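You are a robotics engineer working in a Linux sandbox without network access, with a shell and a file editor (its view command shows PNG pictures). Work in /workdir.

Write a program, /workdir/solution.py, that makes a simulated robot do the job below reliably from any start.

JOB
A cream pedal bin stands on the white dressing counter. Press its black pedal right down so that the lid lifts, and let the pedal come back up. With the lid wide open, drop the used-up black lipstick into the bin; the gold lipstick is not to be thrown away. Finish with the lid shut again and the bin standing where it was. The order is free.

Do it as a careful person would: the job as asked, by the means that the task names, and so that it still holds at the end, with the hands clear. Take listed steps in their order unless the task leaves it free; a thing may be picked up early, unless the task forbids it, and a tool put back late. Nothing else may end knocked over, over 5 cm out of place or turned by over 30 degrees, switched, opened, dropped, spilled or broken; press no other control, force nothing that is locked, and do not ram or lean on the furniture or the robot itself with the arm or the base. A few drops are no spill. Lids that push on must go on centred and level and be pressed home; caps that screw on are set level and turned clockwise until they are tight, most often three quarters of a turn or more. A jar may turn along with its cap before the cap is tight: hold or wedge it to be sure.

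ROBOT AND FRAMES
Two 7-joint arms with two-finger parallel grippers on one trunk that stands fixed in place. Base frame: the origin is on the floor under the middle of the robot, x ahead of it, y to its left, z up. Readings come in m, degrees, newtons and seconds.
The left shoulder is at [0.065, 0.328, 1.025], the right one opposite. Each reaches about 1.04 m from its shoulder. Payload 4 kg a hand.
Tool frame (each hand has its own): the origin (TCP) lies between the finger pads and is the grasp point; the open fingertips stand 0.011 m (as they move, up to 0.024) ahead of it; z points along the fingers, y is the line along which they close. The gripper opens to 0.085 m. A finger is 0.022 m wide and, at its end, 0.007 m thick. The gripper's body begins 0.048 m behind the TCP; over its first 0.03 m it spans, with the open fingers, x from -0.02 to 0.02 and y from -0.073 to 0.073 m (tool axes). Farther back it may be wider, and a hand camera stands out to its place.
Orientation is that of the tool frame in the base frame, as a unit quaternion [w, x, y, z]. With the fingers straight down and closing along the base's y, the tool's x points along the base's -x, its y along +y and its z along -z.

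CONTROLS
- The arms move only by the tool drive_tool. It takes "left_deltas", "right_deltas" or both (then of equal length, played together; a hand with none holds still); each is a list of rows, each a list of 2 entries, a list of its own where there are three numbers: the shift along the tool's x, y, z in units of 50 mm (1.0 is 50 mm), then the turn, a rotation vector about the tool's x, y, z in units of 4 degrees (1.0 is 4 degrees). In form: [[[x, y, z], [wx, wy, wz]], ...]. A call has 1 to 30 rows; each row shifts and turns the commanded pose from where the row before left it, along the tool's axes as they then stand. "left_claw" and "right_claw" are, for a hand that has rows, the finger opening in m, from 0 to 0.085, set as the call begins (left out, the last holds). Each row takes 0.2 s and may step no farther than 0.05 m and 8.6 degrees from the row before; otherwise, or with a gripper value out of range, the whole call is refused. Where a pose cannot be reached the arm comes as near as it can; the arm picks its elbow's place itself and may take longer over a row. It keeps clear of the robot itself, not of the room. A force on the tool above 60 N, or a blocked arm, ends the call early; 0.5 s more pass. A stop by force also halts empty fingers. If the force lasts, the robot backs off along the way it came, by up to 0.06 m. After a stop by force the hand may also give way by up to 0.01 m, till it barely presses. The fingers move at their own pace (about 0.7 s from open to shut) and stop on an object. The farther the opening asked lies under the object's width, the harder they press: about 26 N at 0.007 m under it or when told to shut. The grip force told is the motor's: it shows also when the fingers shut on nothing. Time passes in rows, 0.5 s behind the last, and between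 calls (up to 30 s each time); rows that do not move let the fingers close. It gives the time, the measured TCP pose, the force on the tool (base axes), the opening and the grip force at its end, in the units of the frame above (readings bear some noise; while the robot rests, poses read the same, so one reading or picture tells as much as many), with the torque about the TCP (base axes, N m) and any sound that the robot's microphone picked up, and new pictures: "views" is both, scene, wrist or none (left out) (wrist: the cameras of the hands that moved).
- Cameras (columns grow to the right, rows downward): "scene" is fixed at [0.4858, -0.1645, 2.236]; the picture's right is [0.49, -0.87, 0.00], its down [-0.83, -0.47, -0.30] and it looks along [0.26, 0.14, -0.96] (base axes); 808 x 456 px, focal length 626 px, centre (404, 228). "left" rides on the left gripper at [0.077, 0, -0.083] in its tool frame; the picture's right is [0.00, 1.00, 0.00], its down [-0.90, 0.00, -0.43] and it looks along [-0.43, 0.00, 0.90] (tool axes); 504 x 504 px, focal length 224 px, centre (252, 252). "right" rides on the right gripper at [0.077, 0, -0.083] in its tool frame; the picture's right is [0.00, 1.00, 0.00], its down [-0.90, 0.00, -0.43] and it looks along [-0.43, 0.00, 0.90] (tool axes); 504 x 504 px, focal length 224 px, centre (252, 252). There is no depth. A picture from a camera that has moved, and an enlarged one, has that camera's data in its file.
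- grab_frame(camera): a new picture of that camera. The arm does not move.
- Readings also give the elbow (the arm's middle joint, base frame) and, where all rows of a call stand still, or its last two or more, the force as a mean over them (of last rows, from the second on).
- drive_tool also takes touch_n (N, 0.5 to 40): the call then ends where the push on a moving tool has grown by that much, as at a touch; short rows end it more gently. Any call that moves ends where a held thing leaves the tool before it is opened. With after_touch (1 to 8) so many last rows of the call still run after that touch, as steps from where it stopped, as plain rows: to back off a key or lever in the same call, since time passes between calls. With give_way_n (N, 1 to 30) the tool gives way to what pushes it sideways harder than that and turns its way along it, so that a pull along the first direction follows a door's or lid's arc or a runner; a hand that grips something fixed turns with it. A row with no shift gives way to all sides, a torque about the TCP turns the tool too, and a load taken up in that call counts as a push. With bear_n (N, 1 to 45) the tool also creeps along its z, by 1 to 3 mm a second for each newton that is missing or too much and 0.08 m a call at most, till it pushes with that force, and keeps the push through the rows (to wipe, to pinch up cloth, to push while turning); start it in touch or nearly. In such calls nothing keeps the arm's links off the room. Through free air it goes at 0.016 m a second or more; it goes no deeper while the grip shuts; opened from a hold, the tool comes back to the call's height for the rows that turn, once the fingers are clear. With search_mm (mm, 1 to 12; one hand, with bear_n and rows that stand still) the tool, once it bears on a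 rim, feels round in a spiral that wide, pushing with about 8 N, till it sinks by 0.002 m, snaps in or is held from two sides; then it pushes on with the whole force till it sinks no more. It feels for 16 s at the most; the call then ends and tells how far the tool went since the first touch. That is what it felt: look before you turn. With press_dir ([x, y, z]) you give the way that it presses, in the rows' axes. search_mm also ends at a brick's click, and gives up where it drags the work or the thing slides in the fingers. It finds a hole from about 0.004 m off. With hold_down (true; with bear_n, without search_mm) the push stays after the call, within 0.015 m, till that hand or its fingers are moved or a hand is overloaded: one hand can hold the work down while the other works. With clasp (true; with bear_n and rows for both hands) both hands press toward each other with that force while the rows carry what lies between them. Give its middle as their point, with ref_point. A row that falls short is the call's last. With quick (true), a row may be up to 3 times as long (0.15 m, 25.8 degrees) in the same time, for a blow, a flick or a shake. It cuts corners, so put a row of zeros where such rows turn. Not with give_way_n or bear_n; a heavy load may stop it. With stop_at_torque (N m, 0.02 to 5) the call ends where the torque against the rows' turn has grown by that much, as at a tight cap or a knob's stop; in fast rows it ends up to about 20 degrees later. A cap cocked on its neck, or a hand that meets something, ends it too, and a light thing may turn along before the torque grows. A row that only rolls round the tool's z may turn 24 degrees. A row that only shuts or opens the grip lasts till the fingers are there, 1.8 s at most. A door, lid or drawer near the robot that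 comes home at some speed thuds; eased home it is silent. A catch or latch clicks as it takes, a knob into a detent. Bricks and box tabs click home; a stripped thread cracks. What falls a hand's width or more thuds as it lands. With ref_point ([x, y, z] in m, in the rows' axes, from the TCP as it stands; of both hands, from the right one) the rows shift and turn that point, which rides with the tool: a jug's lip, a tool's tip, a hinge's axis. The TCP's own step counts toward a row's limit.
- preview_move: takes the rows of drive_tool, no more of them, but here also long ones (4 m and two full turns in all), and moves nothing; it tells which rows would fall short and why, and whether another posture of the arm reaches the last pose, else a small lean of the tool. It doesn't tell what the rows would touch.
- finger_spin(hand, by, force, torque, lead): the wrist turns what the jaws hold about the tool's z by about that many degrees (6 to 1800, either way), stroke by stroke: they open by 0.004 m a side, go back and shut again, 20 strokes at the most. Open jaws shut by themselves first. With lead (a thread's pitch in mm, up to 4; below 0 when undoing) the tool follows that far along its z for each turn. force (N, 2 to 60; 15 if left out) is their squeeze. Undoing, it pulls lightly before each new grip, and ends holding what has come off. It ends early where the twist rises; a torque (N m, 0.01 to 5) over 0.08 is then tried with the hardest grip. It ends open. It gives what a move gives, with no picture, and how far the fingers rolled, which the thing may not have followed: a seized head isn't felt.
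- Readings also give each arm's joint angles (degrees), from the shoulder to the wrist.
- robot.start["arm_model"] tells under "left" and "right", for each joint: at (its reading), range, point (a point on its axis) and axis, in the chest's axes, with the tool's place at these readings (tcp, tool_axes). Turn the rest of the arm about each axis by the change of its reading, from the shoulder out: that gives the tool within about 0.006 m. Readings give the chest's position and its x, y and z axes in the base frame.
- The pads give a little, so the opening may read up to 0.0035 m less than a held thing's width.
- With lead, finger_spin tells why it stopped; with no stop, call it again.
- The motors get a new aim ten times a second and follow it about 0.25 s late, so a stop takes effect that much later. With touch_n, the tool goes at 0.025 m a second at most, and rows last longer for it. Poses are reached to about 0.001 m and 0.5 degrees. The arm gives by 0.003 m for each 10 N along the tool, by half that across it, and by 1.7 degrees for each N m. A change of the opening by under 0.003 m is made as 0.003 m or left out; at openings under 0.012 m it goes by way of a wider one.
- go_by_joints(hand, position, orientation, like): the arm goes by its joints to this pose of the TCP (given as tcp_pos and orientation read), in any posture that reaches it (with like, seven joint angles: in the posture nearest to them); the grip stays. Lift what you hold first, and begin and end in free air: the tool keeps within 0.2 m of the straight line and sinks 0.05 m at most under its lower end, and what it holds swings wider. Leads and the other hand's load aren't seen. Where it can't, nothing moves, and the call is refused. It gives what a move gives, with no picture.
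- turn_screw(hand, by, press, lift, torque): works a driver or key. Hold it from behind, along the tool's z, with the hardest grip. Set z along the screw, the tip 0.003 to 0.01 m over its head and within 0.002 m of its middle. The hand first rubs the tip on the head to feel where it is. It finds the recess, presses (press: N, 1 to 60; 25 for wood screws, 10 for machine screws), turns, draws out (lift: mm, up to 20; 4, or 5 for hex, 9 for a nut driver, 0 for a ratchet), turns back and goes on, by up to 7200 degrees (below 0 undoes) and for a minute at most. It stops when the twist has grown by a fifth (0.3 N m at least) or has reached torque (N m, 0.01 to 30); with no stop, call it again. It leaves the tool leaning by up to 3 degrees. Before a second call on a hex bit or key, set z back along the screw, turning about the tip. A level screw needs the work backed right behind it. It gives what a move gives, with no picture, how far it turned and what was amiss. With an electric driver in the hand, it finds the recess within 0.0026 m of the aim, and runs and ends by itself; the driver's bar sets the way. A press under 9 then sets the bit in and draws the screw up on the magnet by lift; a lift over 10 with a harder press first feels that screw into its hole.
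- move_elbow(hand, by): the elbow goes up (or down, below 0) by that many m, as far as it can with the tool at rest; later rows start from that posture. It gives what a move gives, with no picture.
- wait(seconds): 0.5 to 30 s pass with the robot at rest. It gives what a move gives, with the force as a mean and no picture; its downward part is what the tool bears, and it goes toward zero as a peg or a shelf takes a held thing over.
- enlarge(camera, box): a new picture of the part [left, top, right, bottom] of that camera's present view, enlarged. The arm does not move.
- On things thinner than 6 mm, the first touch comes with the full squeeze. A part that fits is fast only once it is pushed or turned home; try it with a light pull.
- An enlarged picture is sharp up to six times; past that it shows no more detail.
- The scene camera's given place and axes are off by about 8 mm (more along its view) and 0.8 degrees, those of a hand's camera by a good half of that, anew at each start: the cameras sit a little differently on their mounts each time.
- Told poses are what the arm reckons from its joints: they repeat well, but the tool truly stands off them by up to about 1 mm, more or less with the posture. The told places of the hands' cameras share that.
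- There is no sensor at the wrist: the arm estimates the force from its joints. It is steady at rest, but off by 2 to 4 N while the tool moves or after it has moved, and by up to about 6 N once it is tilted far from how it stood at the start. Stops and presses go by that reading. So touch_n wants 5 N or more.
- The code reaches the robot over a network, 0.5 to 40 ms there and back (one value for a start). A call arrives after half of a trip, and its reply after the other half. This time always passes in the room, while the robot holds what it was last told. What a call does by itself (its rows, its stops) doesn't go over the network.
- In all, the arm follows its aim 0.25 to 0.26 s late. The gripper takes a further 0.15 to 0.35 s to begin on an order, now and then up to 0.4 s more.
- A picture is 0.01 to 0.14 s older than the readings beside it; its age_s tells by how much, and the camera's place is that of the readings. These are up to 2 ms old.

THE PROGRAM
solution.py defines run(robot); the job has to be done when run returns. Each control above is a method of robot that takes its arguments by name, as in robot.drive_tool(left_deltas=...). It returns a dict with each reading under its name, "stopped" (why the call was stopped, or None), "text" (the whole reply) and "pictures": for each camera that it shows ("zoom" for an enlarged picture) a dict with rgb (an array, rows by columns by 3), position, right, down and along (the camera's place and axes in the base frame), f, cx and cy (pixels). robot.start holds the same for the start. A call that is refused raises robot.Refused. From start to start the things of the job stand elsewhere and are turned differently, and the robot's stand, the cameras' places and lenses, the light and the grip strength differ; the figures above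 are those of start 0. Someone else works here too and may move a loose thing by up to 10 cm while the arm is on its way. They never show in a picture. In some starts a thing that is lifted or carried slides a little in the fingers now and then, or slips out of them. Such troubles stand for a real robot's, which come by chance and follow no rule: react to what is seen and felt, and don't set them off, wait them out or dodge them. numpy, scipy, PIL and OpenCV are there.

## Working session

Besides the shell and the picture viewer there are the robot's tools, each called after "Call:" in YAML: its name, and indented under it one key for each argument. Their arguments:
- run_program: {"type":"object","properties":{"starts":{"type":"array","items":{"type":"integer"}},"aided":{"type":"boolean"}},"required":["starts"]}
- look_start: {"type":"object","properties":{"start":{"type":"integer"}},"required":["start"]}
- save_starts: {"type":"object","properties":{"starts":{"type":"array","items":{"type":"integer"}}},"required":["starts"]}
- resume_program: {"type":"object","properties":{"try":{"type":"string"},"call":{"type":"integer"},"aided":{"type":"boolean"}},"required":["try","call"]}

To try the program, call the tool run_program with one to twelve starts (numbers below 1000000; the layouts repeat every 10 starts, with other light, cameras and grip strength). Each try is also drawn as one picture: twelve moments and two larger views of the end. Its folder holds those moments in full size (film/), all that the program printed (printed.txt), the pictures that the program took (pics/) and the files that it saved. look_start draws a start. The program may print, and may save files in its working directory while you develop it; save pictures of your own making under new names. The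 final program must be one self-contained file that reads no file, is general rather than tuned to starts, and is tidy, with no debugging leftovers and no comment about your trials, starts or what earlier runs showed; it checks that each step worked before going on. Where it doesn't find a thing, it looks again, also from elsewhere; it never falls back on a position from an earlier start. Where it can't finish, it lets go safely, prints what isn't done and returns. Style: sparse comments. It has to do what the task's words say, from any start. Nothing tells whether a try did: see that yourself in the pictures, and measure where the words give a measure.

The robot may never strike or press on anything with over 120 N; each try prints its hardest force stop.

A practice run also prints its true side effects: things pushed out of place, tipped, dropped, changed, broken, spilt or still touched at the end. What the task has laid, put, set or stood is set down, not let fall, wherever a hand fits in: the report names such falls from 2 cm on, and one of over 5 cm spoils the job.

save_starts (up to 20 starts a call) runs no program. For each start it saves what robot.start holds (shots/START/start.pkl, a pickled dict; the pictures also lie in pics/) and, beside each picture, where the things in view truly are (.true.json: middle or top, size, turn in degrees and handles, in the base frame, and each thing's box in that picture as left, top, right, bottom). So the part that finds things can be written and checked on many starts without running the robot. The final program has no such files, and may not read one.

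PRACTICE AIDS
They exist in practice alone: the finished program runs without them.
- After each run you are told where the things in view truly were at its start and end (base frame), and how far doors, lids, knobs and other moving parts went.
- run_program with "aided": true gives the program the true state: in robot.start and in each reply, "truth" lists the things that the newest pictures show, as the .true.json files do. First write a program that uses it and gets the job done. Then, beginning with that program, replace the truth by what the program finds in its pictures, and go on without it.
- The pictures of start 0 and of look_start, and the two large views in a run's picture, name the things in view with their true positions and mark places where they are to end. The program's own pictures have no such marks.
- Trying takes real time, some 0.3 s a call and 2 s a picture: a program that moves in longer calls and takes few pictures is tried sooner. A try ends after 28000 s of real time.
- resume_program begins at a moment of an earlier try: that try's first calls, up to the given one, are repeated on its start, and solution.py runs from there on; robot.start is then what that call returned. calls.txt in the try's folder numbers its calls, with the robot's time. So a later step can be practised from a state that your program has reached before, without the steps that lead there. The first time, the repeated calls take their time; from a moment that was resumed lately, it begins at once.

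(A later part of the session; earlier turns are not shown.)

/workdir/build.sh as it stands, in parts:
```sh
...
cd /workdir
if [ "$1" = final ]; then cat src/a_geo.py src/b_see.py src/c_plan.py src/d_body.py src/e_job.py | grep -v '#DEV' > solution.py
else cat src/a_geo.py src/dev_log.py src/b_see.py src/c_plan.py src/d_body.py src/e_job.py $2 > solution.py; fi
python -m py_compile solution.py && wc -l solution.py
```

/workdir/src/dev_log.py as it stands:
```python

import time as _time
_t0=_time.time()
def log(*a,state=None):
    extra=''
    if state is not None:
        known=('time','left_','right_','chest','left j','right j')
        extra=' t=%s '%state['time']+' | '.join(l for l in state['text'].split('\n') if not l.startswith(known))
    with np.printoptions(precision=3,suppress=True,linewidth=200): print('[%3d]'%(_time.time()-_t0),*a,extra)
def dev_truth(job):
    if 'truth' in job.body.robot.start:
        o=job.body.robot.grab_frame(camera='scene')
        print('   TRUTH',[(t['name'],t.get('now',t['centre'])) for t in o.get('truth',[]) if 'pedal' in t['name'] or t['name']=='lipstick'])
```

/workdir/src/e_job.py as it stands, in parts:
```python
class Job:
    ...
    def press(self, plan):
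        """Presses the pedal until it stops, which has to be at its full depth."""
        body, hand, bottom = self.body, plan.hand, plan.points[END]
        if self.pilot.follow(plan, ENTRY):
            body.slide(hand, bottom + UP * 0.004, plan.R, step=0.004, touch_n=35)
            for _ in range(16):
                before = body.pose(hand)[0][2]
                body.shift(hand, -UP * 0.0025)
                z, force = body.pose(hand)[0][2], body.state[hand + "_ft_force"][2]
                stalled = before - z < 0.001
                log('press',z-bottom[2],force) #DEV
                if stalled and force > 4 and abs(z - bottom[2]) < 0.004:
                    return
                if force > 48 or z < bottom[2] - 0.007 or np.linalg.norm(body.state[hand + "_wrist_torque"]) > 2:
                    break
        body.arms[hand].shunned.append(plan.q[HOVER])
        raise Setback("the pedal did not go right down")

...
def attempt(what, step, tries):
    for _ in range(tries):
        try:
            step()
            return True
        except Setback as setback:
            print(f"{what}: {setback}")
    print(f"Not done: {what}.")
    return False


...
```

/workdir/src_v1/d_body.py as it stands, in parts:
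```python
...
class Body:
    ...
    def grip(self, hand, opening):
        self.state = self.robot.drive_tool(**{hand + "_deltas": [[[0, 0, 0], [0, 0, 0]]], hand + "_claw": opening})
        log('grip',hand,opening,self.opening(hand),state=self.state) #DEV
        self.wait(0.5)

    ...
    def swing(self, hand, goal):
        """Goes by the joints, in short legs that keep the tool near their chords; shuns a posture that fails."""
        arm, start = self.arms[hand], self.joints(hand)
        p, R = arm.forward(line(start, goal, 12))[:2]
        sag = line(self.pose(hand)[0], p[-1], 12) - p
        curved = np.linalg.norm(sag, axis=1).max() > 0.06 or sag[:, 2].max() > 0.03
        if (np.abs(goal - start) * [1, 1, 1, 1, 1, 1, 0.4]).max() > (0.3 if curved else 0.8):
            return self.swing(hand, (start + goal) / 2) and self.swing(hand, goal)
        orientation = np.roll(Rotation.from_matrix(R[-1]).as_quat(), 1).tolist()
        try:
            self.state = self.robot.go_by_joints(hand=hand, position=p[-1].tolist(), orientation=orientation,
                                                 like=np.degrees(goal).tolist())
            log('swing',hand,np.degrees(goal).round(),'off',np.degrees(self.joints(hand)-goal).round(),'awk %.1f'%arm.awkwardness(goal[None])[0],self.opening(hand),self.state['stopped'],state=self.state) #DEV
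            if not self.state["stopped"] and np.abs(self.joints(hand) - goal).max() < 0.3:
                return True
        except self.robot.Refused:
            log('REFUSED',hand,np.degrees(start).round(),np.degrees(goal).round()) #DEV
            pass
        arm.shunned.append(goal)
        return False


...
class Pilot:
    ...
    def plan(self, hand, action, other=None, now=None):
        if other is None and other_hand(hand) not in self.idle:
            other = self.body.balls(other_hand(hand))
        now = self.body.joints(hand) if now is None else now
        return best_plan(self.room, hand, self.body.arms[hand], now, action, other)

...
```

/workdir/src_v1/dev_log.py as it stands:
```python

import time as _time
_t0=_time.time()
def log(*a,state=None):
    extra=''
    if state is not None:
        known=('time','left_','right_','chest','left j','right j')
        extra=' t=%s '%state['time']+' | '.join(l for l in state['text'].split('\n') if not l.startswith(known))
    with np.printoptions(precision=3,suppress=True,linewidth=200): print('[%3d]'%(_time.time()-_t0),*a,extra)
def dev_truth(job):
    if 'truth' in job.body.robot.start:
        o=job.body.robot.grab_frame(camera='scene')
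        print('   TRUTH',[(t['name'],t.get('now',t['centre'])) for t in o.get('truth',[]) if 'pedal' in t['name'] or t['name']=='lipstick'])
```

Call:
run_program:
  starts: [51,54,55,56,57,58]

```text
start 51: the program ran to its end; ended at 190 s after 92 calls; force stops 0; side effects: none; picture: runs/012_start51/film.png
truly, at the start (base frame, m): pedal middle [0.557, -0.077, 0.839], turned to -0.0 degrees (shut 0.0, open 6.0); pedal bin lid middle [0.706, -0.073, 1.163], turned to -0.0 degrees (shut 0.0, open 94.0); lipstick middle [0.75, 0.14, 0.825], turned 0.0 degrees; pedal bin middle [0.707, -0.073, 0.972], turned -89.0 degrees; gel polish pot middle [0.67, -0.4, 0.809], turned 0.0 degrees
truly, at the end (base frame, m): pedal middle [0.557, -0.077, 0.839], turned to -0.0 degrees (shut 0.0, open 6.0); pedal bin lid middle [0.706, -0.073, 1.163], turned to -0.0 degrees (shut 0.0, open 94.0); lipstick middle [0.708, -0.065, 0.835], turned 42.0 degrees; pedal bin middle [0.707, -0.073, 0.972], turned -89.0 degrees
truly, parts that move: pedal turns from 0 (shut) to 6 (open) degrees: -0 at the start, -0 to 6.5 on the way, -0 at the end; pedal bin lid turns from 0 (shut) to 94 (open) degrees: -0 at the start, -0 to 94 on the way, -0 at the end; medicine cabinet tablet door turns from 0 (shut) to 110 (open) degrees: 0 at the start, 0 to 0 on the way, 0 at the end; facial steamer switch turns from 0 (shut) to 14 (open) degrees: -0 at the start, -0 to -0 on the way, -0 at the end; wax warmer dial turns from 0 (shut) to 120 (open) degrees: 0 at the start, 0 to 0 on the way, 0 at the end; straightener arm turns from 0 (shut) to 11 (open) degrees: 11 at the start, 11 to 11 on the way, 11 at the end; nail lamp short timer button slides from 0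 (shut) to 3 (open) mm: -0 at the start, -0 to -0 on the way, -0 at the end
shing_lid left cost 5.3 bias 2.5 awk 0.0 gap 0.026 tilt 102 
[487]    plan pushing_lid right cost 6.7 bias 2.1 awk 0.0 gap 0.018 tilt 96 
[497] grip left 0.0 0.0  t=152.2 
[500] travel left pushing_lid cost 5.3 3 
[506] swing left [ -5.  44. -54.  33.   1.  64.  11.] off [ 0. -0.  1. -0. -1.  0.  0.] awk 0.0 0.0 None  t=155.6 
[512] swing left [-19.  46. -51.  28. -28.  64.  10.] off [ 0. -0.  0. -0. -0.  0. -0.] awk 0.0 0.0 None  t=157.8 
[512] REFUSED left [-19.  46. -50.  28. -28.  64.  10.] [-17.  70. -53.  36. -60.  50.  13.] 
[512] TRAVEL FAILED 
[514]    plan pushing_lid left cost 5.0 bias 1.8 awk 0.0 gap 0.019 tilt 97 
[514] travel left pushing_lid cost 5.0 3 
[523] swing left [-34.  33.  -5.  39. -33.  69.  26.] off [-0.  0. -1. -0.  1. -0. -0.] awk 0.0 0.0 None  t=162.1 
[530] swing left [-22.  42. -10.  47. -66.  62.  24.] off [-0. -0. -0.  0.  0. -0. -0.] awk 0.4 0.0 None  t=164.4 
[530] REFUSED left [-22.  42. -11.  48. -65.  61.  24.] [-10.  51. -15.  56. -99.  54.  23.] 
[530] TRAVEL FAILED 
[531]    plan pushing_lid left cost 4.8 bias 2.3 awk 0.0 gap 0.024 tilt 92 
[531] travel left pushing_lid cost 4.8 3 
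[541] swing left [-18.  32.  33.  49. -63.  79.  14.] off [-0. -0. -1.  0.  1. -0. -0.] awk 0.0 0.0 None  t=168.5 
[547] swing left [ -5.  42.  36.  47. -92.  75.   6.] off [-1. -1. -4.  1.  3. -2.  1.] awk 0.0 0.0 None  t=170.6 
[554] swing left [   9.   52.   40.   46. -122.   70.   -2.] off [-0.  0. -0. -0.  0. -0. -0.] awk 0.0 0.0 None  t=172.9 
[558] shift left [ 0.031 -0.08  -0.025] [0.9098, 0.048, 1.2684] [-1.4, -0.1, -1.3] [-0.86, -0.59, 0.48] 0.0 None  t=174.5 
[568] shift left [-0.055 -0.001  0.009] [0.8542, 0.0489, 1.2777] [0.4, 2.6, -1.6] [-0.56, -0.64, 0.15] 0.0 None  t=177.2 
[579] shift left [-0.043 -0.002  0.004] [0.8114, 0.0445, 1.2824] [-1.1, -0.2, -0.5] [-0.73, -0.55, 0.29] 0.0 None  t=179.5 
[584] wait  t=181.0 heard: thud
[588] shift left [ 0.098  0.004 -0.014] [0.9094, 0.0491, 1.2675] [-2.4, 0.6, -0.2] [-0.77, -0.48, 0.5] 0.0 None  t=182.5 
[592] shift left [-0.031  0.08   0.026] [0.8777, 0.1279, 1.2939] [-1.0, -0.2, -1.4] [-0.97, -0.66, 0.6] 0.0 None  t=184.1 
[592]    plan resting left cost 0.7 bias 0.0 awk 0.0 gap 0.190 tilt 27 
[592] travel left resting cost 0.7 2 
[602] swing left [  1.  31.  45.  67. -78.  81.  -4.] off [-2. -0. -3. -0.  2. -1. -0.] awk 0.0 0.0 None  t=187.4 
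[611] swing left [ -8.  12.  51.  89. -34.  92.  -6.] off [ 1.  0.  1.  0. -0.  0.  0.] awk 0.0 0.0 None  t=190.4 
[612] dark mouth 0.0

start 54: the program ran to its end; ended at 191 s after 90 calls; force stops 0; side effects: none; picture: runs/012_start54/film.png
truly, at the start (base frame, m): pedal middle [0.689, 0.193, 0.839], turned to -0.0 degrees (shut 0.0, open 6.0); pedal bin lid middle [0.665, 0.34, 1.163], turned to -0.0 degrees (shut 0.0, open 94.0); lipstick middle [0.7, 0.59, 0.825], turned 0.0 degrees; pedal bin middle [0.665, 0.341, 0.972], turned 9.0 degrees
truly, at the end (base frame, m): pedal middle [0.689, 0.193, 0.839], turned to -0.0 degrees (shut 0.0, open 6.0); pedal bin lid middle [0.665, 0.34, 1.163], turned to -0.0 degrees (shut 0.0, open 94.0); lipstick middle [0.684, 0.353, 0.835], turned -59.0 degrees; pedal bin middle [0.665, 0.341, 0.972], turned 9.0 degrees
truly, parts that move: pedal turns from 0 (shut) to 6 (open) degrees: -0 at the start, -0 to 6.5 on the way, -0 at the end; pedal bin lid turns from 0 (shut) to 94 (open) degrees: -0 at the start, -0 to 94 on the way, -0 at the end; nail lamp long timer button slides from 0 (shut) to 3 (open) mm: -0 at the start, -0 to -0 on the way, -0 at the end; nail lamp short timer button slides from 0 (shut) to 3 (open) mm: -0 at the start, -0 to -0 on the way, -0 at the end; wax warmer dial turns from 0 (shut) to 120 (open) degrees: 0 at the start, 0 to 0 on the way, 0 at the end; eye shadow compact lid turns from 0 (shut) to 125 (open) degrees: -0 at the start, -0 to -0 on the way, -0 at the end; dresser make-up drawer slides from 0 (shut) to 370 (open) mm: 0 at the start, 0 to 0 on the way, 0 at the end; facial steamer switch turns from 0 (shut) to 14 (open) degrees: -0 at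 the start, -0 to -0 on the way, -0 at the end
.0] 0.0701 None  t=139.5 
[426] grip left 0.0 0.0208  t=141.2 
[436] shift left [-0.031  0.006  0.095] [0.6713, 0.5961, 0.9332] [-0.2, 0.6, -1.4] [0.0, -0.1, -0.04] 0.0208 None  t=143.9 
[446] shift left [0.002 0.083 0.133] [0.6725, 0.6789, 1.0659] [0.8, 0.5, -1.3] [-0.03, -0.02, -0.15] 0.0208 None  t=146.1 
[446] travel left dropping cost 0.6 4 
[465] swing left [-44.  24. -34.  19.  11.  64. -85.] off [ 1.  0.  2. -1. -2.  1.  1.] awk 0.0 0.0208 None  t=151.1 
[473] swing left [-28.  26. -51.  34.  -9.  74. -93.] off [ 1. -0.  2. -0. -2.  0.  0.] awk 0.0 0.0208 None  t=152.8 
[482] swing left [-21.  28. -48.  37.  15.  82. -68.] off [ 2. -1.  5. -0. -4.  0.  1.] awk 0.0 0.0208 None  t=154.8 
[490] swing left [-15.  32. -48.  40.  41.  90. -44.] off [ 1. -1.  4.  0. -3. -1.  1.] awk 0.0 0.0208 None  t=156.8 
[491] darks [np.float64(0.9942528735632183), np.float64(1.0)] 
[499] shift left [ 0.    -0.    -0.118] [0.681, 0.3514, 1.1312] [0.5, 0.7, 0.4] [-0.05, 0.07, 0.03] 0.0208 None  t=158.6 
[504] grip left 0.045 0.0448  t=159.9 heard: thud
[511] shift left [0.001 0.    0.118] [0.6816, 0.3522, 1.2479] [0.0, 0.6, -1.7] [0.02, -0.05, -0.06] 0.0448 None  t=162.6 
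[512]    plan pushing_lid left cost 0.7 bias 0.3 awk 0.0 gap 0.053 tilt 43 
[513]    plan pushing_lid right cost 6.3 bias 2.0 awk 0.0 gap 0.026 tilt 100 
[523] grip left 0.0 0.0  t=166.6 
[526] travel left pushing_lid cost 0.7 3 
[534] swing left [-36.   9. -47.  27.  -0.  96. -46.] off [ 1.  0.  1. -0.  0.  0. -0.] awk 0.0 0.0 None  t=170.6 
[541] swing left [-68.  14. -46.  40.  -6.  90. -47.] off [ 2. -1.  5.  0. -2.  0.  1.] awk 0.0 0.0 None  t=173.4 
[545] shift left [ 0.068  0.012 -0.057] [0.5808, 0.5626, 1.3499] [0.6, -1.0, -1.2] [0.17, -0.11, 0.08] 0.0 None  t=175.0 
[562] shift left [ 0.016 -0.089  0.009] [0.5959, 0.4745, 1.3585] [0.8, 0.4, -0.6] [0.01, 0.11, 0.02] 0.0 None  t=179.9 
[576] shift left [ 0.013 -0.065 -0.005] [0.6085, 0.4099, 1.3532] [0.0, 0.5, -1.6] [0.11, -0.11, 0.06] 0.0 None  t=183.0 heard: thud
[587] shift left [-0.028  0.153 -0.004] [0.5802, 0.5628, 1.3494] [0.5, 0.8, -1.1] [0.03, -0.13, -0.12] 0.0 None  t=186.6 
[592] shift left [-0.068 -0.012  0.057] [0.5115, 0.5504, 1.4062] [1.3, 0.3, -0.7] [0.2, 0.16, 0.02] 0.0 None  t=188.1 
[592]    plan resting left cost 0.4 bias 0.0 awk 0.0 gap 0.071 tilt 52 
[592] travel left resting cost 0.4 2 
[601] swing left [-81. -18. -27.  68.  22.  85. -30.] off [ 1.  0.  1.  0.  1. -0. -1.] awk 0.0 0.0 None  t=190.7 
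[602] dark mouth 0.0

start 55: the program ran to its end; ended at 203 s after 92 calls; force stops 0; side effects: none; picture: runs/012_start55/film.png
truly, at the start (base frame, m): pedal middle [0.627, -0.289, 0.839], turned to -0.0 degrees (shut 0.0, open 6.0); pedal bin lid middle [0.718, -0.171, 1.163], turned to -0.0 degrees (shut 0.0, open 94.0); lipstick middle [0.983, 0.064, 0.825], turned -45.0 degrees; pedal bin middle [0.719, -0.17, 0.972], turned -38.0 degrees; nail brush middle [0.536, -0.367, 0.88], turned -56.0 degrees; face cream lid middle [0.445, -0.516, 0.847], turned -135.0 degrees; brush pot middle [0.552, -0.382, 0.84], turned -45.0 degrees; face cream jar middle [0.445, -0.516, 0.825], turned -135.0 degrees; gel polish pot middle [0.544, -0.262, 0.809], turned -45.0 degrees; nail polish cap middle [0.544, -0.615, 0.854], turned -135.0 degrees
truly, at the end (base frame, m): pedal middle [0.627, -0.289, 0.839], turned to -0.0 degrees (shut 0.0, open 6.0); pedal bin lid middle [0.718, -0.171, 1.163], turned to -0.0 degrees (shut 0.0, open 94.0); lipstick middle [0.679, -0.119, 0.835], turned -151.0 degrees; pedal bin middle [0.719, -0.17, 0.972], turned -38.0 degrees; face cream lid middle [0.445, -0.516, 0.847], turned -135.0 degrees; nail brush middle [0.536, -0.367, 0.88], turned -56.0 degrees; face cream jar middle [0.445, -0.516, 0.825], turned -135.0 degrees; brush pot middle [0.552, -0.382, 0.84], turned -45.0 degrees; gel polish pot middle [0.544, -0.262, 0.809], turned -45.0 degrees
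truly, parts that move: pedal turns from 0 (shut) to 6 (open) degrees: -0 at the start, -0 to 6.5 on the way, -0 at the end; pedal bin lid turns from 0 (shut) to 94 (open) degrees: -0 at the start, -0 to 94 on the way, -0 at the end; medicine cabinet plaster door turns from 0 (shut) to 110 (open) degrees: 0 at the start, 0 to 0 on the way, 0 at the end; medicine cabinet tablet door turns from 0 (shut) to 110 (open) degrees: 0 at the start, 0 to 0 on the way, 0 at the end; eye shadow compact lid turns from 0 (shut) to 125 (open) degrees: -0 at the start, -0 to -0 on the way, -0 at the end; nail lamp long timer button slides from 0 (shut) to 3 (open) mm: -0 at the start, -0 to -0 on the way, -0 at the end; dresser make-up drawer slides from 0 (shut) to 370 (open) mm: 0 at the start, 0 to 0 on the way, 0 at the end; nail lamp short timer button slides from 0 (shut) to 3 (open) mm: -0 at the start, -0 to -0 on the way, -0 at the end
.07, -0.14] 0.0705 None  t=151.8 
[512] grip left 0.0 0.0204  t=153.6 
[521] shift left [-0.064  0.031  0.069] [0.921, 0.0933, 0.9062] [-0.3, 0.7, 1.7] [-0.09, 0.08, 0.01] 0.0204 None  t=156.2 
[531] shift left [ 0.012 -0.044  0.161] [0.9338, 0.0483, 1.068] [-0.5, 0.2, 1.0] [-0.04, 0.16, -0.11] 0.0204 None  t=158.7 
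[532] travel left dropping cost 1.1 4 
[544] swing left [ 15.  43.   3.  38. -83.   1.  75.] off [-0. -0. -1.  0.  7.  0. -6.] awk 0.0 0.0204 None  t=162.3 
[553] swing left [ 26.  27.  -0.  49. -78.  17.  73.] off [ 1. -0.  1.  0. -0. -0. -0.] awk 0.0 0.0204 None  t=164.6 
[566] swing left [ 36.  38.  15.  43. -42.  49.  42.] off [-0. -0. -1.  0.  0. -0.  0.] awk 0.0 0.0204 None  t=168.2 
[568] darks [np.float64(1.0), None] 
[572] shift left [ 0.    -0.001 -0.047] [0.7042, -0.1722, 1.2025] [-0.5, -0.4, 3.0] [0.25, 0.28, 0.07] 0.0204 None  t=169.5 
[576] grip left 0.045 0.0452  t=170.6 heard: thud
[581] shift left [0.    0.    0.046] [0.7053, -0.1716, 1.2483] [-0.5, 1.2, 1.3] [-0.01, 0.09, -0.17] 0.0452 None  t=172.7 
[582]    plan pushing_lid left cost 0.6 bias 0.2 awk 0.0 gap 0.047 tilt 82 
[583]    plan pushing_lid right cost 3.4 bias 1.5 awk 0.0 gap 0.032 tilt 85 
[590] grip left 0.0 0.0  t=175.9 
[593] travel left pushing_lid cost 0.6 3 
[600] swing left [ 12.  26. -10.  36. -54.  54.  40.] off [ 0.  0.  0. -0. -0. -0.  0.] awk 0.0 0.0 None  t=179.6 
[608] swing left [ -3.  30.  -2.  51. -74.  60.  40.] off [-1. -0. -2.  0.  1. -1.  0.] awk 0.0 0.0 None  t=182.1 
[615] shift left [ 0.065 -0.045 -0.044] [0.8158, 0.0462, 1.346] [-0.5, 0.0, 1.9] [0.12, 0.19, 0.0] 0.0 None  t=184.3 
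[631] shift left [-0.053 -0.067  0.009] [0.7638, -0.0205, 1.3545] [0.5, 1.0, 2.2] [0.16, 0.12, -0.23] 0.0 None  t=189.0 
[645] shift left [-0.042 -0.053 -0.005] [0.7217, -0.0738, 1.3504] [0.9, 1.4, 1.7] [0.03, 0.11, -0.18] 0.0 None  t=192.2 
[651] wait  t=193.8 heard: thud
[657] shift left [ 0.094  0.119 -0.003] [0.8164, 0.0458, 1.3453] [-1.1, 2.0, 2.5] [0.18, 0.13, -0.07] 0.0 None  t=195.9 
[663] shift left [-0.065  0.045  0.044] [0.751, 0.0906, 1.3908] [0.2, -0.2, 2.2] [0.18, 0.06, -0.02] 0.0 None  t=197.5 
[663]    plan resting left cost 0.5 bias 0.0 awk 0.0 gap 0.141 tilt 53 
[663] travel left resting cost 0.5 2 
[672] swing left [-17.   7.   1.  61. -43.  67.  47.] off [ 2.  0.  2. -0. -1.  0.  0.] awk 0.0 0.0 None  t=200.8 
[678] swing left [-30. -17.   8.  71. -14.  74.  55.] off [ 1. -0.  0. -0.  1. -0. -1.] awk 0.0 0.0 None  t=203.2 
[679] dark mouth 0.0

start 56: the program ran to its end; ended at 202 s after 93 calls; force stops 0; side effects: none; picture: runs/012_start56/film.png
truly, at the start (base frame, m): pedal middle [0.71, 0.146, 0.839], turned to -0.0 degrees (shut 0.0, open 6.0); pedal bin lid middle [0.81, 0.035, 1.163], turned to -0.0 degrees (shut 0.0, open 94.0); lipstick middle [0.643, 0.276, 0.825], turned 45.0 degrees; pedal bin middle [0.811, 0.035, 0.972], turned -138.0 degrees; lipstick cap middle [0.544, 0.375, 0.85], turned 45.0 degrees; lipstick middle [0.544, 0.375, 0.825], turned 45.0 degrees; straightener arm middle [0.387, 0.599, 0.846], turned to 11.0 degrees (shut 0.0, open 11.0); lipstick cap middle [0.643, 0.276, 0.85], turned 45.0 degrees; facial steamer switch middle [0.654, 0.47, 0.873], turned to -0.0 degrees (shut 0.0, open 14.0); heat mat middle [0.417, 0.629, 0.801], turned -45.0 degrees; hair straightener middle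 [0.417, 0.629, 0.821], turned -45.0 degrees
truly, at the end (base frame, m): pedal middle [0.711, 0.146, 0.839], turned to -0.0 degrees (shut 0.0, open 6.0); pedal bin lid middle [0.81, 0.035, 1.163], turned to -0.0 degrees (shut 0.0, open 94.0); lipstick middle [0.751, 0.061, 0.835], turned 66.0 degrees; pedal bin middle [0.811, 0.035, 0.972], turned -138.0 degrees
truly, parts that move: pedal turns from 0 (shut) to 6 (open) degrees: -0 at the start, -0 to 6.5 on the way, -0 at the end; pedal bin lid turns from 0 (shut) to 94 (open) degrees: -0 at the start, -0 to 94 on the way, -0 at the end; straightener arm turns from 0 (shut) to 11 (open) degrees: 11 at the start, 11 to 11 on the way, 11 at the end; facial steamer switch turns from 0 (shut) to 14 (open) degrees: -0 at the start, -0 to -0 on the way, -0 at the end; wax warmer dial turns from 0 (shut) to 120 (open) degrees: 0 at the start, 0 to 0 on the way, 0 at the end; nail lamp short timer button slides from 0 (shut) to 3 (open) mm: -0 at the start, -0 to -0 on the way, -0 at the end; nail lamp long timer button slides from 0 (shut) to 3 (open) mm: -0 at the start, -0 to -0 on the way, -0 at the end; medicine cabinet tablet door turns from 0 (shut) to 110 (open) degrees: 0 at the start, 0 to 0 on the way, 0 at the end
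rks [np.float64(0.9937888198757764), np.float64(1.0)] 
[582] shift left [ 0.    0.   -0.06] [0.7922, 0.0438, 1.1885] [0.3, 2.9, 0.8] [-0.24, 0.21, -0.09] 0.0203 None  t=162.4 
[588] grip left 0.045 0.0455  t=163.7 heard: thud, thud
[595] shift left [-0.    -0.     0.061] [0.7915, 0.0437, 1.2484] [1.0, 3.1, 0.7] [-0.21, 0.25, -0.25] 0.0455 None  t=166.0 
[596]    plan pushing_lid left cost 17.7 bias 2.3 awk 5.7 gap 0.008 tilt 108 
[597]    plan pushing_lid right cost 1.5 bias 0.5 awk 0.0 gap 0.048 tilt 85 
[598]    plan resting left cost 0.6 bias 0.0 awk 0.0 gap 0.174 tilt 49 
[598] travel left resting cost 0.6 2 
[611] swing left [-149.  -12. -128.   57.  -50.   82.   51.] off [ 4. -1.  6.  0. -3.  1.  1.] awk 0.0 0.0455 None  t=171.1 
[620] swing left [-152.   17. -136.   72.  -34.   97.   70.] off [ 9.  2.  2. -0.  5. -2. -4.] awk 0.0 0.0455 None  t=173.4 
[620] travel right pushing_lid cost 1.5 3 
[627] swing right [26. 10. -8. 88. 25. 89. 27.] off [ 0.  0.  0.  0. -0. -0.  0.] awk 0.0 0.0 None  t=175.3 
[633] swing right [17. 19. -3. 80.  1. 84. 22.] off [-1. -0. -1.  0.  0. -0. -1.] awk 0.0 0.0 None  t=177.4 
[639] swing right [  7.  27.   2.  72. -23.  78.  16.] off [-1.  0. -2.  0.  1. -0. -1.] awk 0.0 0.0 None  t=179.3 
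[646] swing right [ -1.  35.   8.  64. -48.  73.  11.] off [-1.  0. -1. -0.  1. -0. -0.] awk 0.0 0.0 None  t=181.2 
[654] swing right [-12.  44.   8.  41. -87.  60.  -8.] off [-1. -0. -2. -0.  2. -1. -0.] awk 0.0 0.0 None  t=183.8 
[659] shift right [ 0.023  0.087 -0.006] [0.8974, -0.1925, 1.326] [-2.8, 0.6, -0.3] [-0.12, 0.3, -0.61] 0.0 None  t=185.4 
[676] shift right [-0.053  0.06   0.009] [0.8443, -0.1323, 1.3358] [-3.1, 0.0, 0.2] [-0.14, 0.18, -0.59] 0.0 None  t=189.2 
[689] shift right [-0.04   0.045 -0.004] [0.8052, -0.0878, 1.3317] [-3.9, -0.5, -0.1] [-0.04, 0.38, -0.6] 0.0 None  t=192.1 
[693] wait  t=193.6 heard: thud
[699] shift right [ 0.093 -0.104 -0.006] [0.8972, -0.1916, 1.3258] [-4.4, -0.4, 0.0] [-0.02, 0.32, -0.89] 0.0 None  t=195.5 
[705] shift right [-0.023 -0.087  0.006] [0.8742, -0.2792, 1.3317] [-2.8, -1.8, -1.6] [0.34, 0.25, -0.55] 0.0 None  t=197.0 
[705]    plan resting right cost 0.5 bias 0.0 awk 0.0 gap 0.184 tilt 61 
[705] travel right resting cost 0.5 2 
[712] swing right [-31.  20.  12.  57. -67.  68.  -4.] off [-1.  0. -1. -0. -0. -0.  0.] awk 0.0 0.0 None  t=199.1 
[719] swing right [-48.  -4.  21.  72. -49.  76.  -1.] off [ 4. -0.  3.  0.  0. -1. -0.] awk 0.0 0.0 None  t=201.7 
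[720] dark mouth 0.0

start 57: the program ran to its end; ended at 173 s after 84 calls; force stops 0; side effects: none; picture: runs/012_start57/film.png
truly, at the start (base frame, m): pedal middle [0.42, 0.262, 0.839], turned to -0.0 degrees (shut 0.0, open 6.0); pedal bin lid middle [0.527, 0.365, 1.163], turned to -0.0 degrees (shut 0.0, open 94.0); lipstick middle [0.396, 0.523, 0.825], turned 45.0 degrees; pedal bin middle [0.528, 0.366, 0.972], turned -46.0 degrees; lipstick cap middle [0.396, 0.523, 0.85], turned 45.0 degrees; lipstick cap middle [0.297, 0.622, 0.85], turned 45.0 degrees; lipstick middle [0.297, 0.622, 0.825], turned 45.0 degrees
truly, at the end (base frame, m): pedal middle [0.42, 0.262, 0.839], turned to -0.0 degrees (shut 0.0, open 6.0); pedal bin lid middle [0.527, 0.365, 1.163], turned to -0.0 degrees (shut 0.0, open 94.0); lipstick middle [0.524, 0.378, 0.849], turned 54.0 degrees; pedal bin middle [0.528, 0.366, 0.972], turned -46.0 degrees; lipstick cap middle [0.297, 0.622, 0.85], turned 45.0 degrees; straightener arm middle [0.139, 0.846, 0.846], turned to 11.0 degrees (shut 0.0, open 11.0); facial steamer switch middle [0.406, 0.717, 0.873], turned to -0.0 degrees (shut 0.0, open 14.0)
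truly, parts that move: pedal turns from 0 (shut) to 6 (open) degrees: -0 at the start, -0 to 6.5 on the way, -0 at the end; pedal bin lid turns from 0 (shut) to 94 (open) degrees: -0 at the start, -0 to 94 on the way, -0 at the end; facial steamer switch turns from 0 (shut) to 14 (open) degrees: -0 at the start, -0 to -0 on the way, -0 at the end; straightener arm turns from 0 (shut) to 11 (open) degrees: 11 at the start, 11 to 11 on the way, 11 at the end; hair straightener on button slides from 0 (shut) to 3 (open) mm: -0 at the start, -0 to -0 on the way, -0 at the end; nail lamp short timer button slides from 0 (shut) to 3 (open) mm: -0 at the start, -0 to -0 on the way, -0 at the end; medicine cabinet tablet door turns from 0 (shut) to 110 (open) degrees: 0 at the start, 0 to 0 on the way, 0 at the end; wax warmer dial turns from 0 (shut) to 120 (open) degrees: 0 at the start, 0 to 0 on the way, 0 at the end
one  t=124.6 
[437] shift left [ 0.008 -0.029 -0.069] [0.397, 0.5214, 0.8414] [-1.4, -1.4, 1.0] [0.19, -0.17, 0.4] 0.07 None  t=128.3 
[441] grip left 0.0 0.0204  t=129.6 
[450] shift left [-0.011  0.037  0.092] [0.386, 0.5585, 0.9335] [0.2, -1.8, -0.4] [0.08, -0.11, 0.02] 0.0204 None  t=132.2 
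[460] shift left [-0.041 -0.038  0.167] [0.3456, 0.5195, 1.1002] [-0.1, -1.4, -0.3] [0.16, -0.02, 0.06] 0.0204 None  t=134.5 
[460] travel left dropping cost 0.3 3 
[473] swing left [-46.   8.  -9.  65. -12.  98.  82.] off [ 1.  0.  1. -0. -0.  0.  0.] awk 0.0 0.0204 None  t=137.9 
[480] swing left [-27.  15. -13.  57. -16.  96.  78.] off [ 0.  0. -0. -0.  0.  0. -0.] awk 0.0 0.0204 None  t=139.5 
[482] darks [np.float64(1.0), np.float64(1.0)] 
[490] shift left [-0.001  0.001 -0.114] [0.5276, 0.3673, 1.1352] [-0.1, -1.3, -0.7] [0.12, 0.0, 0.18] 0.0204 None  t=141.5 
[495] grip left 0.045 0.0456  t=142.6 heard: thud
[504] shift left [ 0.    -0.001  0.114] [0.5276, 0.3669, 1.2491] [-0.6, -1.7, 0.1] [0.2, -0.05, 0.03] 0.0456 None  t=145.3 
[505]    plan pushing_lid left cost 2.6 bias 1.4 awk 0.0 gap 0.036 tilt 63 
[507]    plan pushing_lid right cost 122.2 bias 2.2 awk 0.0 gap -0.026 tilt 100 
[519] grip left 0.0 0.0  t=149.3 
[522] travel left pushing_lid cost 2.6 3 
[530] swing left [-59.  15. -28.  26. -32.  97. 122.] off [ 2. -0.  5. -0. -3.  1.  1.] awk 0.0 0.0 None  t=153.3 
[535] swing left [-73.  32. -40.  36. -36.  89. 137.] off [ 0. -1.  2.  1. -2. -0.  1.] awk 0.0 0.0 None  t=154.8 
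[540] shift left [ 0.054 -0.04  -0.059] [0.6125, 0.5888, 1.3219] [0.4, -1.0, 0.8] [0.03, 0.01, 0.18] 0.0 None  t=156.4 
[553] shift left [-0.056 -0.053  0.009] [0.5556, 0.5354, 1.3309] [1.0, -0.9, -0.7] [-0.03, -0.07, 0.11] 0.0 None  t=160.2 
[565] shift left [-0.041 -0.04  -0.003] [0.5151, 0.4961, 1.3288] [1.6, -0.4, 0.3] [-0.1, 0.24, 0.11] 0.0 None  t=163.0 
[569] wait  t=164.5 heard: thud
[577] shift left [ 0.097  0.093 -0.007] [0.612, 0.5894, 1.3224] [1.5, -2.9, 0.2] [0.07, 0.2, 0.35] 0.0 None  t=167.1 
[581] shift left [-0.053  0.04   0.06 ] [0.5579, 0.6303, 1.3822] [1.4, -1.5, 0.7] [0.18, 0.04, 0.17] 0.0 None  t=168.6 
[582]    plan resting left cost 1.2 bias 0.8 awk 0.0 gap 0.162 tilt 0 
[582] travel left resting cost 1.2 2 
[590] swing left [-85.  16. -28.  59. -18.  94. 127.] off [ 1. -0.  2. -0. -1.  0.  0.] awk 0.0 0.0 None  t=171.5 
[596] swing left [-97.  -1. -17.  81.  -0.  99. 117.] off [ 5. -0.  5.  0. -0. -0. -0.] awk 0.0 0.0 None  t=173.2 
[597] dark mouth 0.0

start 58: the program ran to its end; ended at 187 s after 84 calls; force stops 0; side effects: none; picture: runs/012_start58/film.png
truly, at the start (base frame, m): pedal middle [0.658, -0.315, 0.839], turned to -0.0 degrees (shut 0.0, open 6.0); pedal bin lid middle [0.753, -0.2, 1.163], turned to -0.0 degrees (shut 0.0, open 94.0); lipstick middle [0.983, -0.007, 0.825], turned -45.0 degrees; pedal bin middle [0.754, -0.199, 0.972], turned -40.0 degrees; nail brush middle [0.536, -0.437, 0.88], turned -56.0 degrees; brush pot middle [0.552, -0.453, 0.84], turned -45.0 degrees; gel polish pot middle [0.544, -0.332, 0.809], turned -45.0 degrees; face cream lid middle [0.445, -0.587, 0.847], turned -135.0 degrees; face cream jar middle [0.445, -0.587, 0.825], turned -135.0 degrees
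truly, at the end (base frame, m): pedal middle [0.658, -0.315, 0.839], turned to -0.0 degrees (shut 0.0, open 6.0); pedal bin lid middle [0.753, -0.2, 1.163], turned to -0.0 degrees (shut 0.0, open 94.0); lipstick middle [0.746, -0.231, 0.835], turned -175.0 degrees; pedal bin middle [0.754, -0.199, 0.972], turned -40.0 degrees; nail brush middle [0.536, -0.437, 0.88], turned -56.0 degrees; face cream lid middle [0.445, -0.587, 0.847], turned -135.0 degrees; face cream jar middle [0.445, -0.587, 0.825], turned -135.0 degrees; brush pot middle [0.552, -0.453, 0.84], turned -45.0 degrees; gel polish pot middle [0.544, -0.332, 0.809], turned -45.0 degrees
truly, parts that move: pedal turns from 0 (shut) to 6 (open) degrees: -0 at the start, -0 to 6.5 on the way, -0 at the end; pedal bin lid turns from 0 (shut) to 94 (open) degrees: -0 at the start, -0 to 91.4 on the way, -0 at the end; nail lamp long timer button slides from 0 (shut) to 3 (open) mm: -0 at the start, -0 to -0 on the way, -0 at the end; medicine cabinet tablet door turns from 0 (shut) to 110 (open) degrees: 0 at the start, 0 to 0 on the way, 0 at the end; eye shadow compact lid turns from 0 (shut) to 125 (open) degrees: -0 at the start, -0 to -0 on the way, -0 at the end; nail lamp short timer button slides from 0 (shut) to 3 (open) mm: -0 at the start, -0 to -0 on the way, -0 at the end; medicine cabinet plaster door turns from 0 (shut) to 110 (open) degrees: 0 at the start, 0 to 0 on the way, 0 at the end; dresser make-up drawer slides from 0 (shut) to 370 (open) mm: 0 at the start, 0 to 0 on the way, 0 at the end
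136.7 
[475] grip left 0.0 0.0205  t=138.0 
[486] shift left [-0.074  0.031  0.065] [0.9099, 0.0228, 0.9092] [-1.5, 0.6, -0.9] [0.18, -0.28, -0.17] 0.0205 None  t=140.8 
[499] shift left [ 0.035 -0.032  0.149] [0.946, -0.009, 1.0587] [-0.8, -0.9, -1.2] [0.1, -0.18, 0.03] 0.0205 None  t=143.6 
[501] travel left dropping cost 1.2 4 
[516] swing left [ 20.  39.  31.  40. -82.  15.  78.] off [-2. -0. -4. -1.  3. -1. -1.] awk 0.0 0.0205 None  t=147.1 
[527] swing left [ 42.  37.  46.  20. -79.  29.  44.] off [-2. -0. -7. -1.  7. -1. -1.] awk 0.0 0.0205 None  t=149.5 
[536] swing left [ 50.  48.  61.  41. -82.  54.  43.] off [-1. -1. -5. -0.  4. -2. -0.] awk 0.0 0.0205 None  t=151.5 
[539] darks [None, None] 
[543] shift left [-0.    -0.001 -0.035] [0.7437, -0.1946, 1.2143] [-2.0, -0.1, -1.4] [-0.03, -0.35, 0.3] 0.0205 None  t=152.6 
[550] grip left 0.045 0.0454  t=155.1 heard: thud
[555] shift left [0.    0.001 0.035] [0.7439, -0.1942, 1.2482] [-1.5, 0.3, -1.2] [-0.1, -0.24, -0.05] 0.0454 None  t=157.0 
[557]    plan pushing_lid left cost 0.7 bias 0.2 awk 0.0 gap 0.051 tilt 83 
[558]    plan pushing_lid right cost 3.8 bias 1.8 awk 0.0 gap 0.035 tilt 106 
[569] grip left 0.0 0.0  t=161.3 
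[572] travel left pushing_lid cost 0.7 3 
[578] swing left [  44.   22.   53.   57. -105.   65.   30.] off [-0.  0. -0. -0. -0.  0. -0.] awk 0.0 0.0 None  t=164.7 
[585] swing left [  27.   38.   58.   58. -111.   69.   -7.] off [-2. -1. -5. -0.  3. -2.  1.] awk 0.0 0.0 None  t=167.2 
[591] shift left [ 0.059 -0.065 -0.016] [0.8571, 0.0207, 1.3457] [-1.4, 0.6, -1.7] [-0.24, -0.15, -0.16] 0.0 None  t=169.0 
[604] shift left [-0.058 -0.071  0.009] [0.7993, -0.0504, 1.3538] [-2.9, 1.6, -1.3] [-0.06, -0.16, 0.08] 0.0 None  t=173.2 
[619] shift left [-0.043 -0.051 -0.005] [0.7561, -0.1017, 1.3493] [-1.5, 1.6, -1.6] [-0.08, -0.17, -0.08] 0.0 None  t=176.4 
[623] wait  t=178.0 heard: thud
[631] shift left [ 0.101  0.123 -0.004] [0.8576, 0.021, 1.3442] [-1.4, 1.4, -1.3] [-0.14, -0.13, -0.13] 0.0 None  t=180.1 
[636] shift left [-0.06   0.065  0.018] [0.7975, 0.0856, 1.3627] [-2.2, 0.1, -2.8] [-0.21, -0.35, 0.14] 0.0 None  t=181.6 
[636]    plan resting left cost 0.6 bias 0.0 awk 0.0 gap 0.190 tilt 3 
[636] travel left resting cost 0.6 2 
[646] swing left [ 20.  32.  71.  69. -69.  81. -17.] off [-1. -1. -3.  0.  2. -2. -1.] awk 0.0 0.0 None  t=184.8 
[654] swing left [ 13.  29.  89.  80. -31.  96. -26.] off [-0. -2. -3.  0.  2. -1. -2.] awk 0.0 0.0 None  t=187.4 
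[655] dark mouth 0.0
```

```bash
cd /workdir && cat > brief.sh <<'E'
#!/bin/bash
for d in "$@"; do echo == $d; grep -E 'FAILED|REFUSED|^[A-Za-z]|STICK|aim|darks|dark mouth|check bin|\] bin|\] lid|travel .*(pressing|grasping|pushing|dropping)|force|touch|left the' $d/printed.txt | sed 's/np.float64//g; s/\([0-9]\.[0-9][0-9][0-9]\)[0-9]*/\1/g' | cut -c1-170; done
E
chmod +x brief.sh; ./brief.sh runs/012_*; for d in runs/012_*; do grep 'press ' $d/printed.txt | tail -1; done
```

```text
== runs/012_start51
[ 11] lid [ 0.71  -0.065  1.149] 0.894 
[ 47] bin [ 0.71  -0.061  3.191] [ 0.705 -0.072  3.162] ((0.732), (0.763)) 
[110] travel left pressing cost 3.7 2 
[134] check bin [ 0.004 -0.001  0.017] 0.052 
[190] travel right pushing_lid cost 0.7 2 
[291] dark mouth 1.0 
[320] STICK [0.75  0.142 0.836] False 0.069 0.991 
[371] travel left grasping cost 0.9 2 
[385] aim 0.987 [ 0.001 -0.002  0.   ] 
[424] travel left dropping cost 1.3 3 
[431] REFUSED left [   3.   34.  -26.   34.   16.   79. -107.] [ 25.  34. -24.  45.  28.  55. -29.] 
[431] TRAVEL FAILED 
[431] travel left dropping cost 1.4 3 
[469] darks [(1.0), None] 
[500] travel left pushing_lid cost 5.3 3 
[512] REFUSED left [-19.  46. -50.  28. -28.  64.  10.] [-17.  70. -53.  36. -60.  50.  13.] 
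[512] TRAVEL FAILED 
[514] travel left pushing_lid cost 5.0 3 
[530] REFUSED left [-22.  42. -11.  48. -65.  61.  24.] [-10.  51. -15.  56. -99.  54.  23.] 
[530] TRAVEL FAILED 
[531] travel left pushing_lid cost 4.8 3 
[612] dark mouth 0.0 
== runs/012_start54
[ 10] lid [0.665 0.34  1.149] 0.655 
[ 50] bin [0.676 0.343 4.845] [0.665 0.341 4.895] ((0.801), (0.818)) 
[132] travel right pressing cost 3.9 3 
[150] check bin [ 0.002  0.001 -0.068] 0.027 
[205] travel left pushing_lid cost 0.7 3 
[307] dark mouth 1.0 
[348] STICK [0.704 0.59  0.836] False 0.006 1.0 
[393] travel left grasping cost 1.0 2 
[409] aim 1.0 [-0.001  0.001  0.   ] 
[446] travel left dropping cost 0.6 4 
[491] darks [(0.994), (1.0)] 
[526] travel left pushing_lid cost 0.7 3 
[602] dark mouth 0.0 
== runs/012_start55
[  7] lid [ 0.69  -0.185  1.149] 0.780 
[ 41] bin [ 0.685 -0.184  4.036] [ 0.717 -0.169  4.043] ((0.690), (0.818)) 
[150] travel right pressing cost 6.1 2 
[169] check bin [0.002 0.002 0.005] 0.103 
[226] travel left pushing_lid cost 0.9 2 
[327] dark mouth 1.0 
[408] STICK [0.987 0.063 0.836] False -0.141 1.0 
[480] travel left grasping cost 1.6 2 
[494] aim 1.0 [-0.002 -0.     0.   ] 
[532] travel left dropping cost 1.1 4 
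[568] darks [(1.0), None] 
[593] travel left pushing_lid cost 0.6 3 
[679] dark mouth 0.0 
== runs/012_start56
[ 11] lid [0.79  0.025 1.149] 0.894 
[ 46] bin [0.788 0.023 2.293] [0.809 0.03  2.297] ((0.721), (0.818)) 
[145] travel right pressing cost 4.3 2 
[153] REFUSED right [  73.   34.   65.   68.    8.   86. -134.] [  72.   44.   20.   44.   38.   75. -123.] 
[153] TRAVEL FAILED 
[156] travel right pressing cost 3.4 2 
[193] check bin [ 0.001  0.    -0.012] 0.024 
[250] travel left pushing_lid cost 1.1 2 
[403] dark mouth 1.0 
[445] STICK [0.644 0.272 0.836] False 0.034 1.0 
[482] travel left grasping cost 1.6 2 
[498] aim 0.887 [-0.001  0.     0.   ] 
[541] travel left dropping cost 1.5 3 
[575] darks [(0.993), (1.0)] 
[620] travel right pushing_lid cost 1.5 3 
[720] dark mouth 0.0 
== runs/012_start57
[  9] lid [0.53  0.39  1.149] 0.955 
[ 36] bin [0.529 0.394 3.925] [0.526 0.364 3.905] ((0.72), (0.709)) 
[132] travel right pressing cost 2.5 2 
[149] check bin [ 0.001 -0.     0.002] 0.017 
[204] travel left pushing_lid cost 0.5 2 
[306] dark mouth 1.0 
[364] STICK [0.395 0.519 0.836] False 0.205 1.0 
[410] travel left grasping cost 1.3 2 
[421] aim 1.0 [0.001 0.002 0.   ] 
[460] travel left dropping cost 0.3 3 
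[482] darks [(1.0), (1.0)] 
[522] travel left pushing_lid cost 2.6 3 
[597] dark mouth 0.0 
== runs/012_start58
[ 11] lid [ 0.77  -0.22   1.149] 0.920 
[ 42] bin [ 0.775 -0.22   4.023] [ 0.752 -0.197  4.024] ((0.668), (0.818)) 
[140] travel right pressing cost 4.7 2 
[151] check bin [ 0.     0.    -0.001] 0.0 
[206] travel left pushing_lid cost 1.0 2 
[216] REFUSED left [ 80.   0.  26.  89.  65.  83. 138.] [ 67.  37.   9.  72. 107.  64. 148.] 
[216] TRAVEL FAILED 
[217] travel left pushing_lid cost 0.8 2 
[328] dark mouth 1.0 
[378] STICK [ 0.979 -0.008  0.836] False -0.392 1.0 
[433] travel left grasping cost 2.1 2 
[455] aim 0.997 [ 0.004 -0.001  0.   ] 
[501] travel left dropping cost 1.2 4 
[539] darks [None, None] 
[572] travel left pushing_lid cost 0.7 3 
[655] dark mouth 0.0 
[174] press 0.0005030545238456918 10.1 
[190] press -0.0015196725619801565 12.4 
[208] press -0.003926997722108916 14.7 
[236] press -0.001480524911177783 11.9 
[189] press -0.00011110163975180942 14.4 
[187] press -0.00045172718668406997 12.2 
```

```bash
cd /workdir && python - <<'E'
def sub(f,a,b):
    s=open(f).read(); assert s.count(a)==1,(f,a,s.count(a)); open(f,'w').write(s.replace(a,b))
J='src/e_job.py'
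sub(J,'if stalled and force > 4 and abs(z - bottom[2]) < 0.004:','if stalled and force > 4 and -0.009 < z - bottom[2] < 0.004:')
sub(J,'z < bottom[2] - 0.007 or','z < bottom[2] - 0.009 or')
sub('src/d_body.py','''        except self.robot.Refused:
            log('REFUSED',hand,np.degrees(start).round(),np.degrees(goal).round()) #DEV
''','''        except self.robot.Refused:
            log('REFUSED',hand,np.degrees(start).round(),np.degrees(goal).round(),__import__('sys').exc_info()[1]) #DEV
''')
sub('src/dev_log.py',"print('[%3d]'%(_time.time()-_t0),*a,extra)","print('[%3d]'%(_time.time()-_t0),*a,extra,file=_logf,flush=True)")
sub('src/dev_log.py',"_t0=_time.time()","_t0=_time.time(); _logf=open('log.txt','a')")
sub(J,'''            print(f"{what}: {setback}")
''','''            print(f"{what}: {setback}")
            log('SETBACK',what,setback) #DEV
''')
E
sed -i 's#\$d/printed.txt#$(ls $d/log.txt $d/*/log.txt 2>/dev/null | head -1)#; s#FAILED|#FAILED|SETBACK|FAULT|#' brief.sh
cat > f_slip.py <<'E'


_pick=Job.pick
def pick(self,plan):
    _pick(self,plan)
    if not getattr(self,'_done',0):
        self._done=1
        log('FAULT slip')
        self.body.grip(plan.hand,0.03); self.body.grip(plan.hand,0.0)
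Job.pick=pick
E
./build.sh dev f_slip.py
```

```text
1260 solution.py
```

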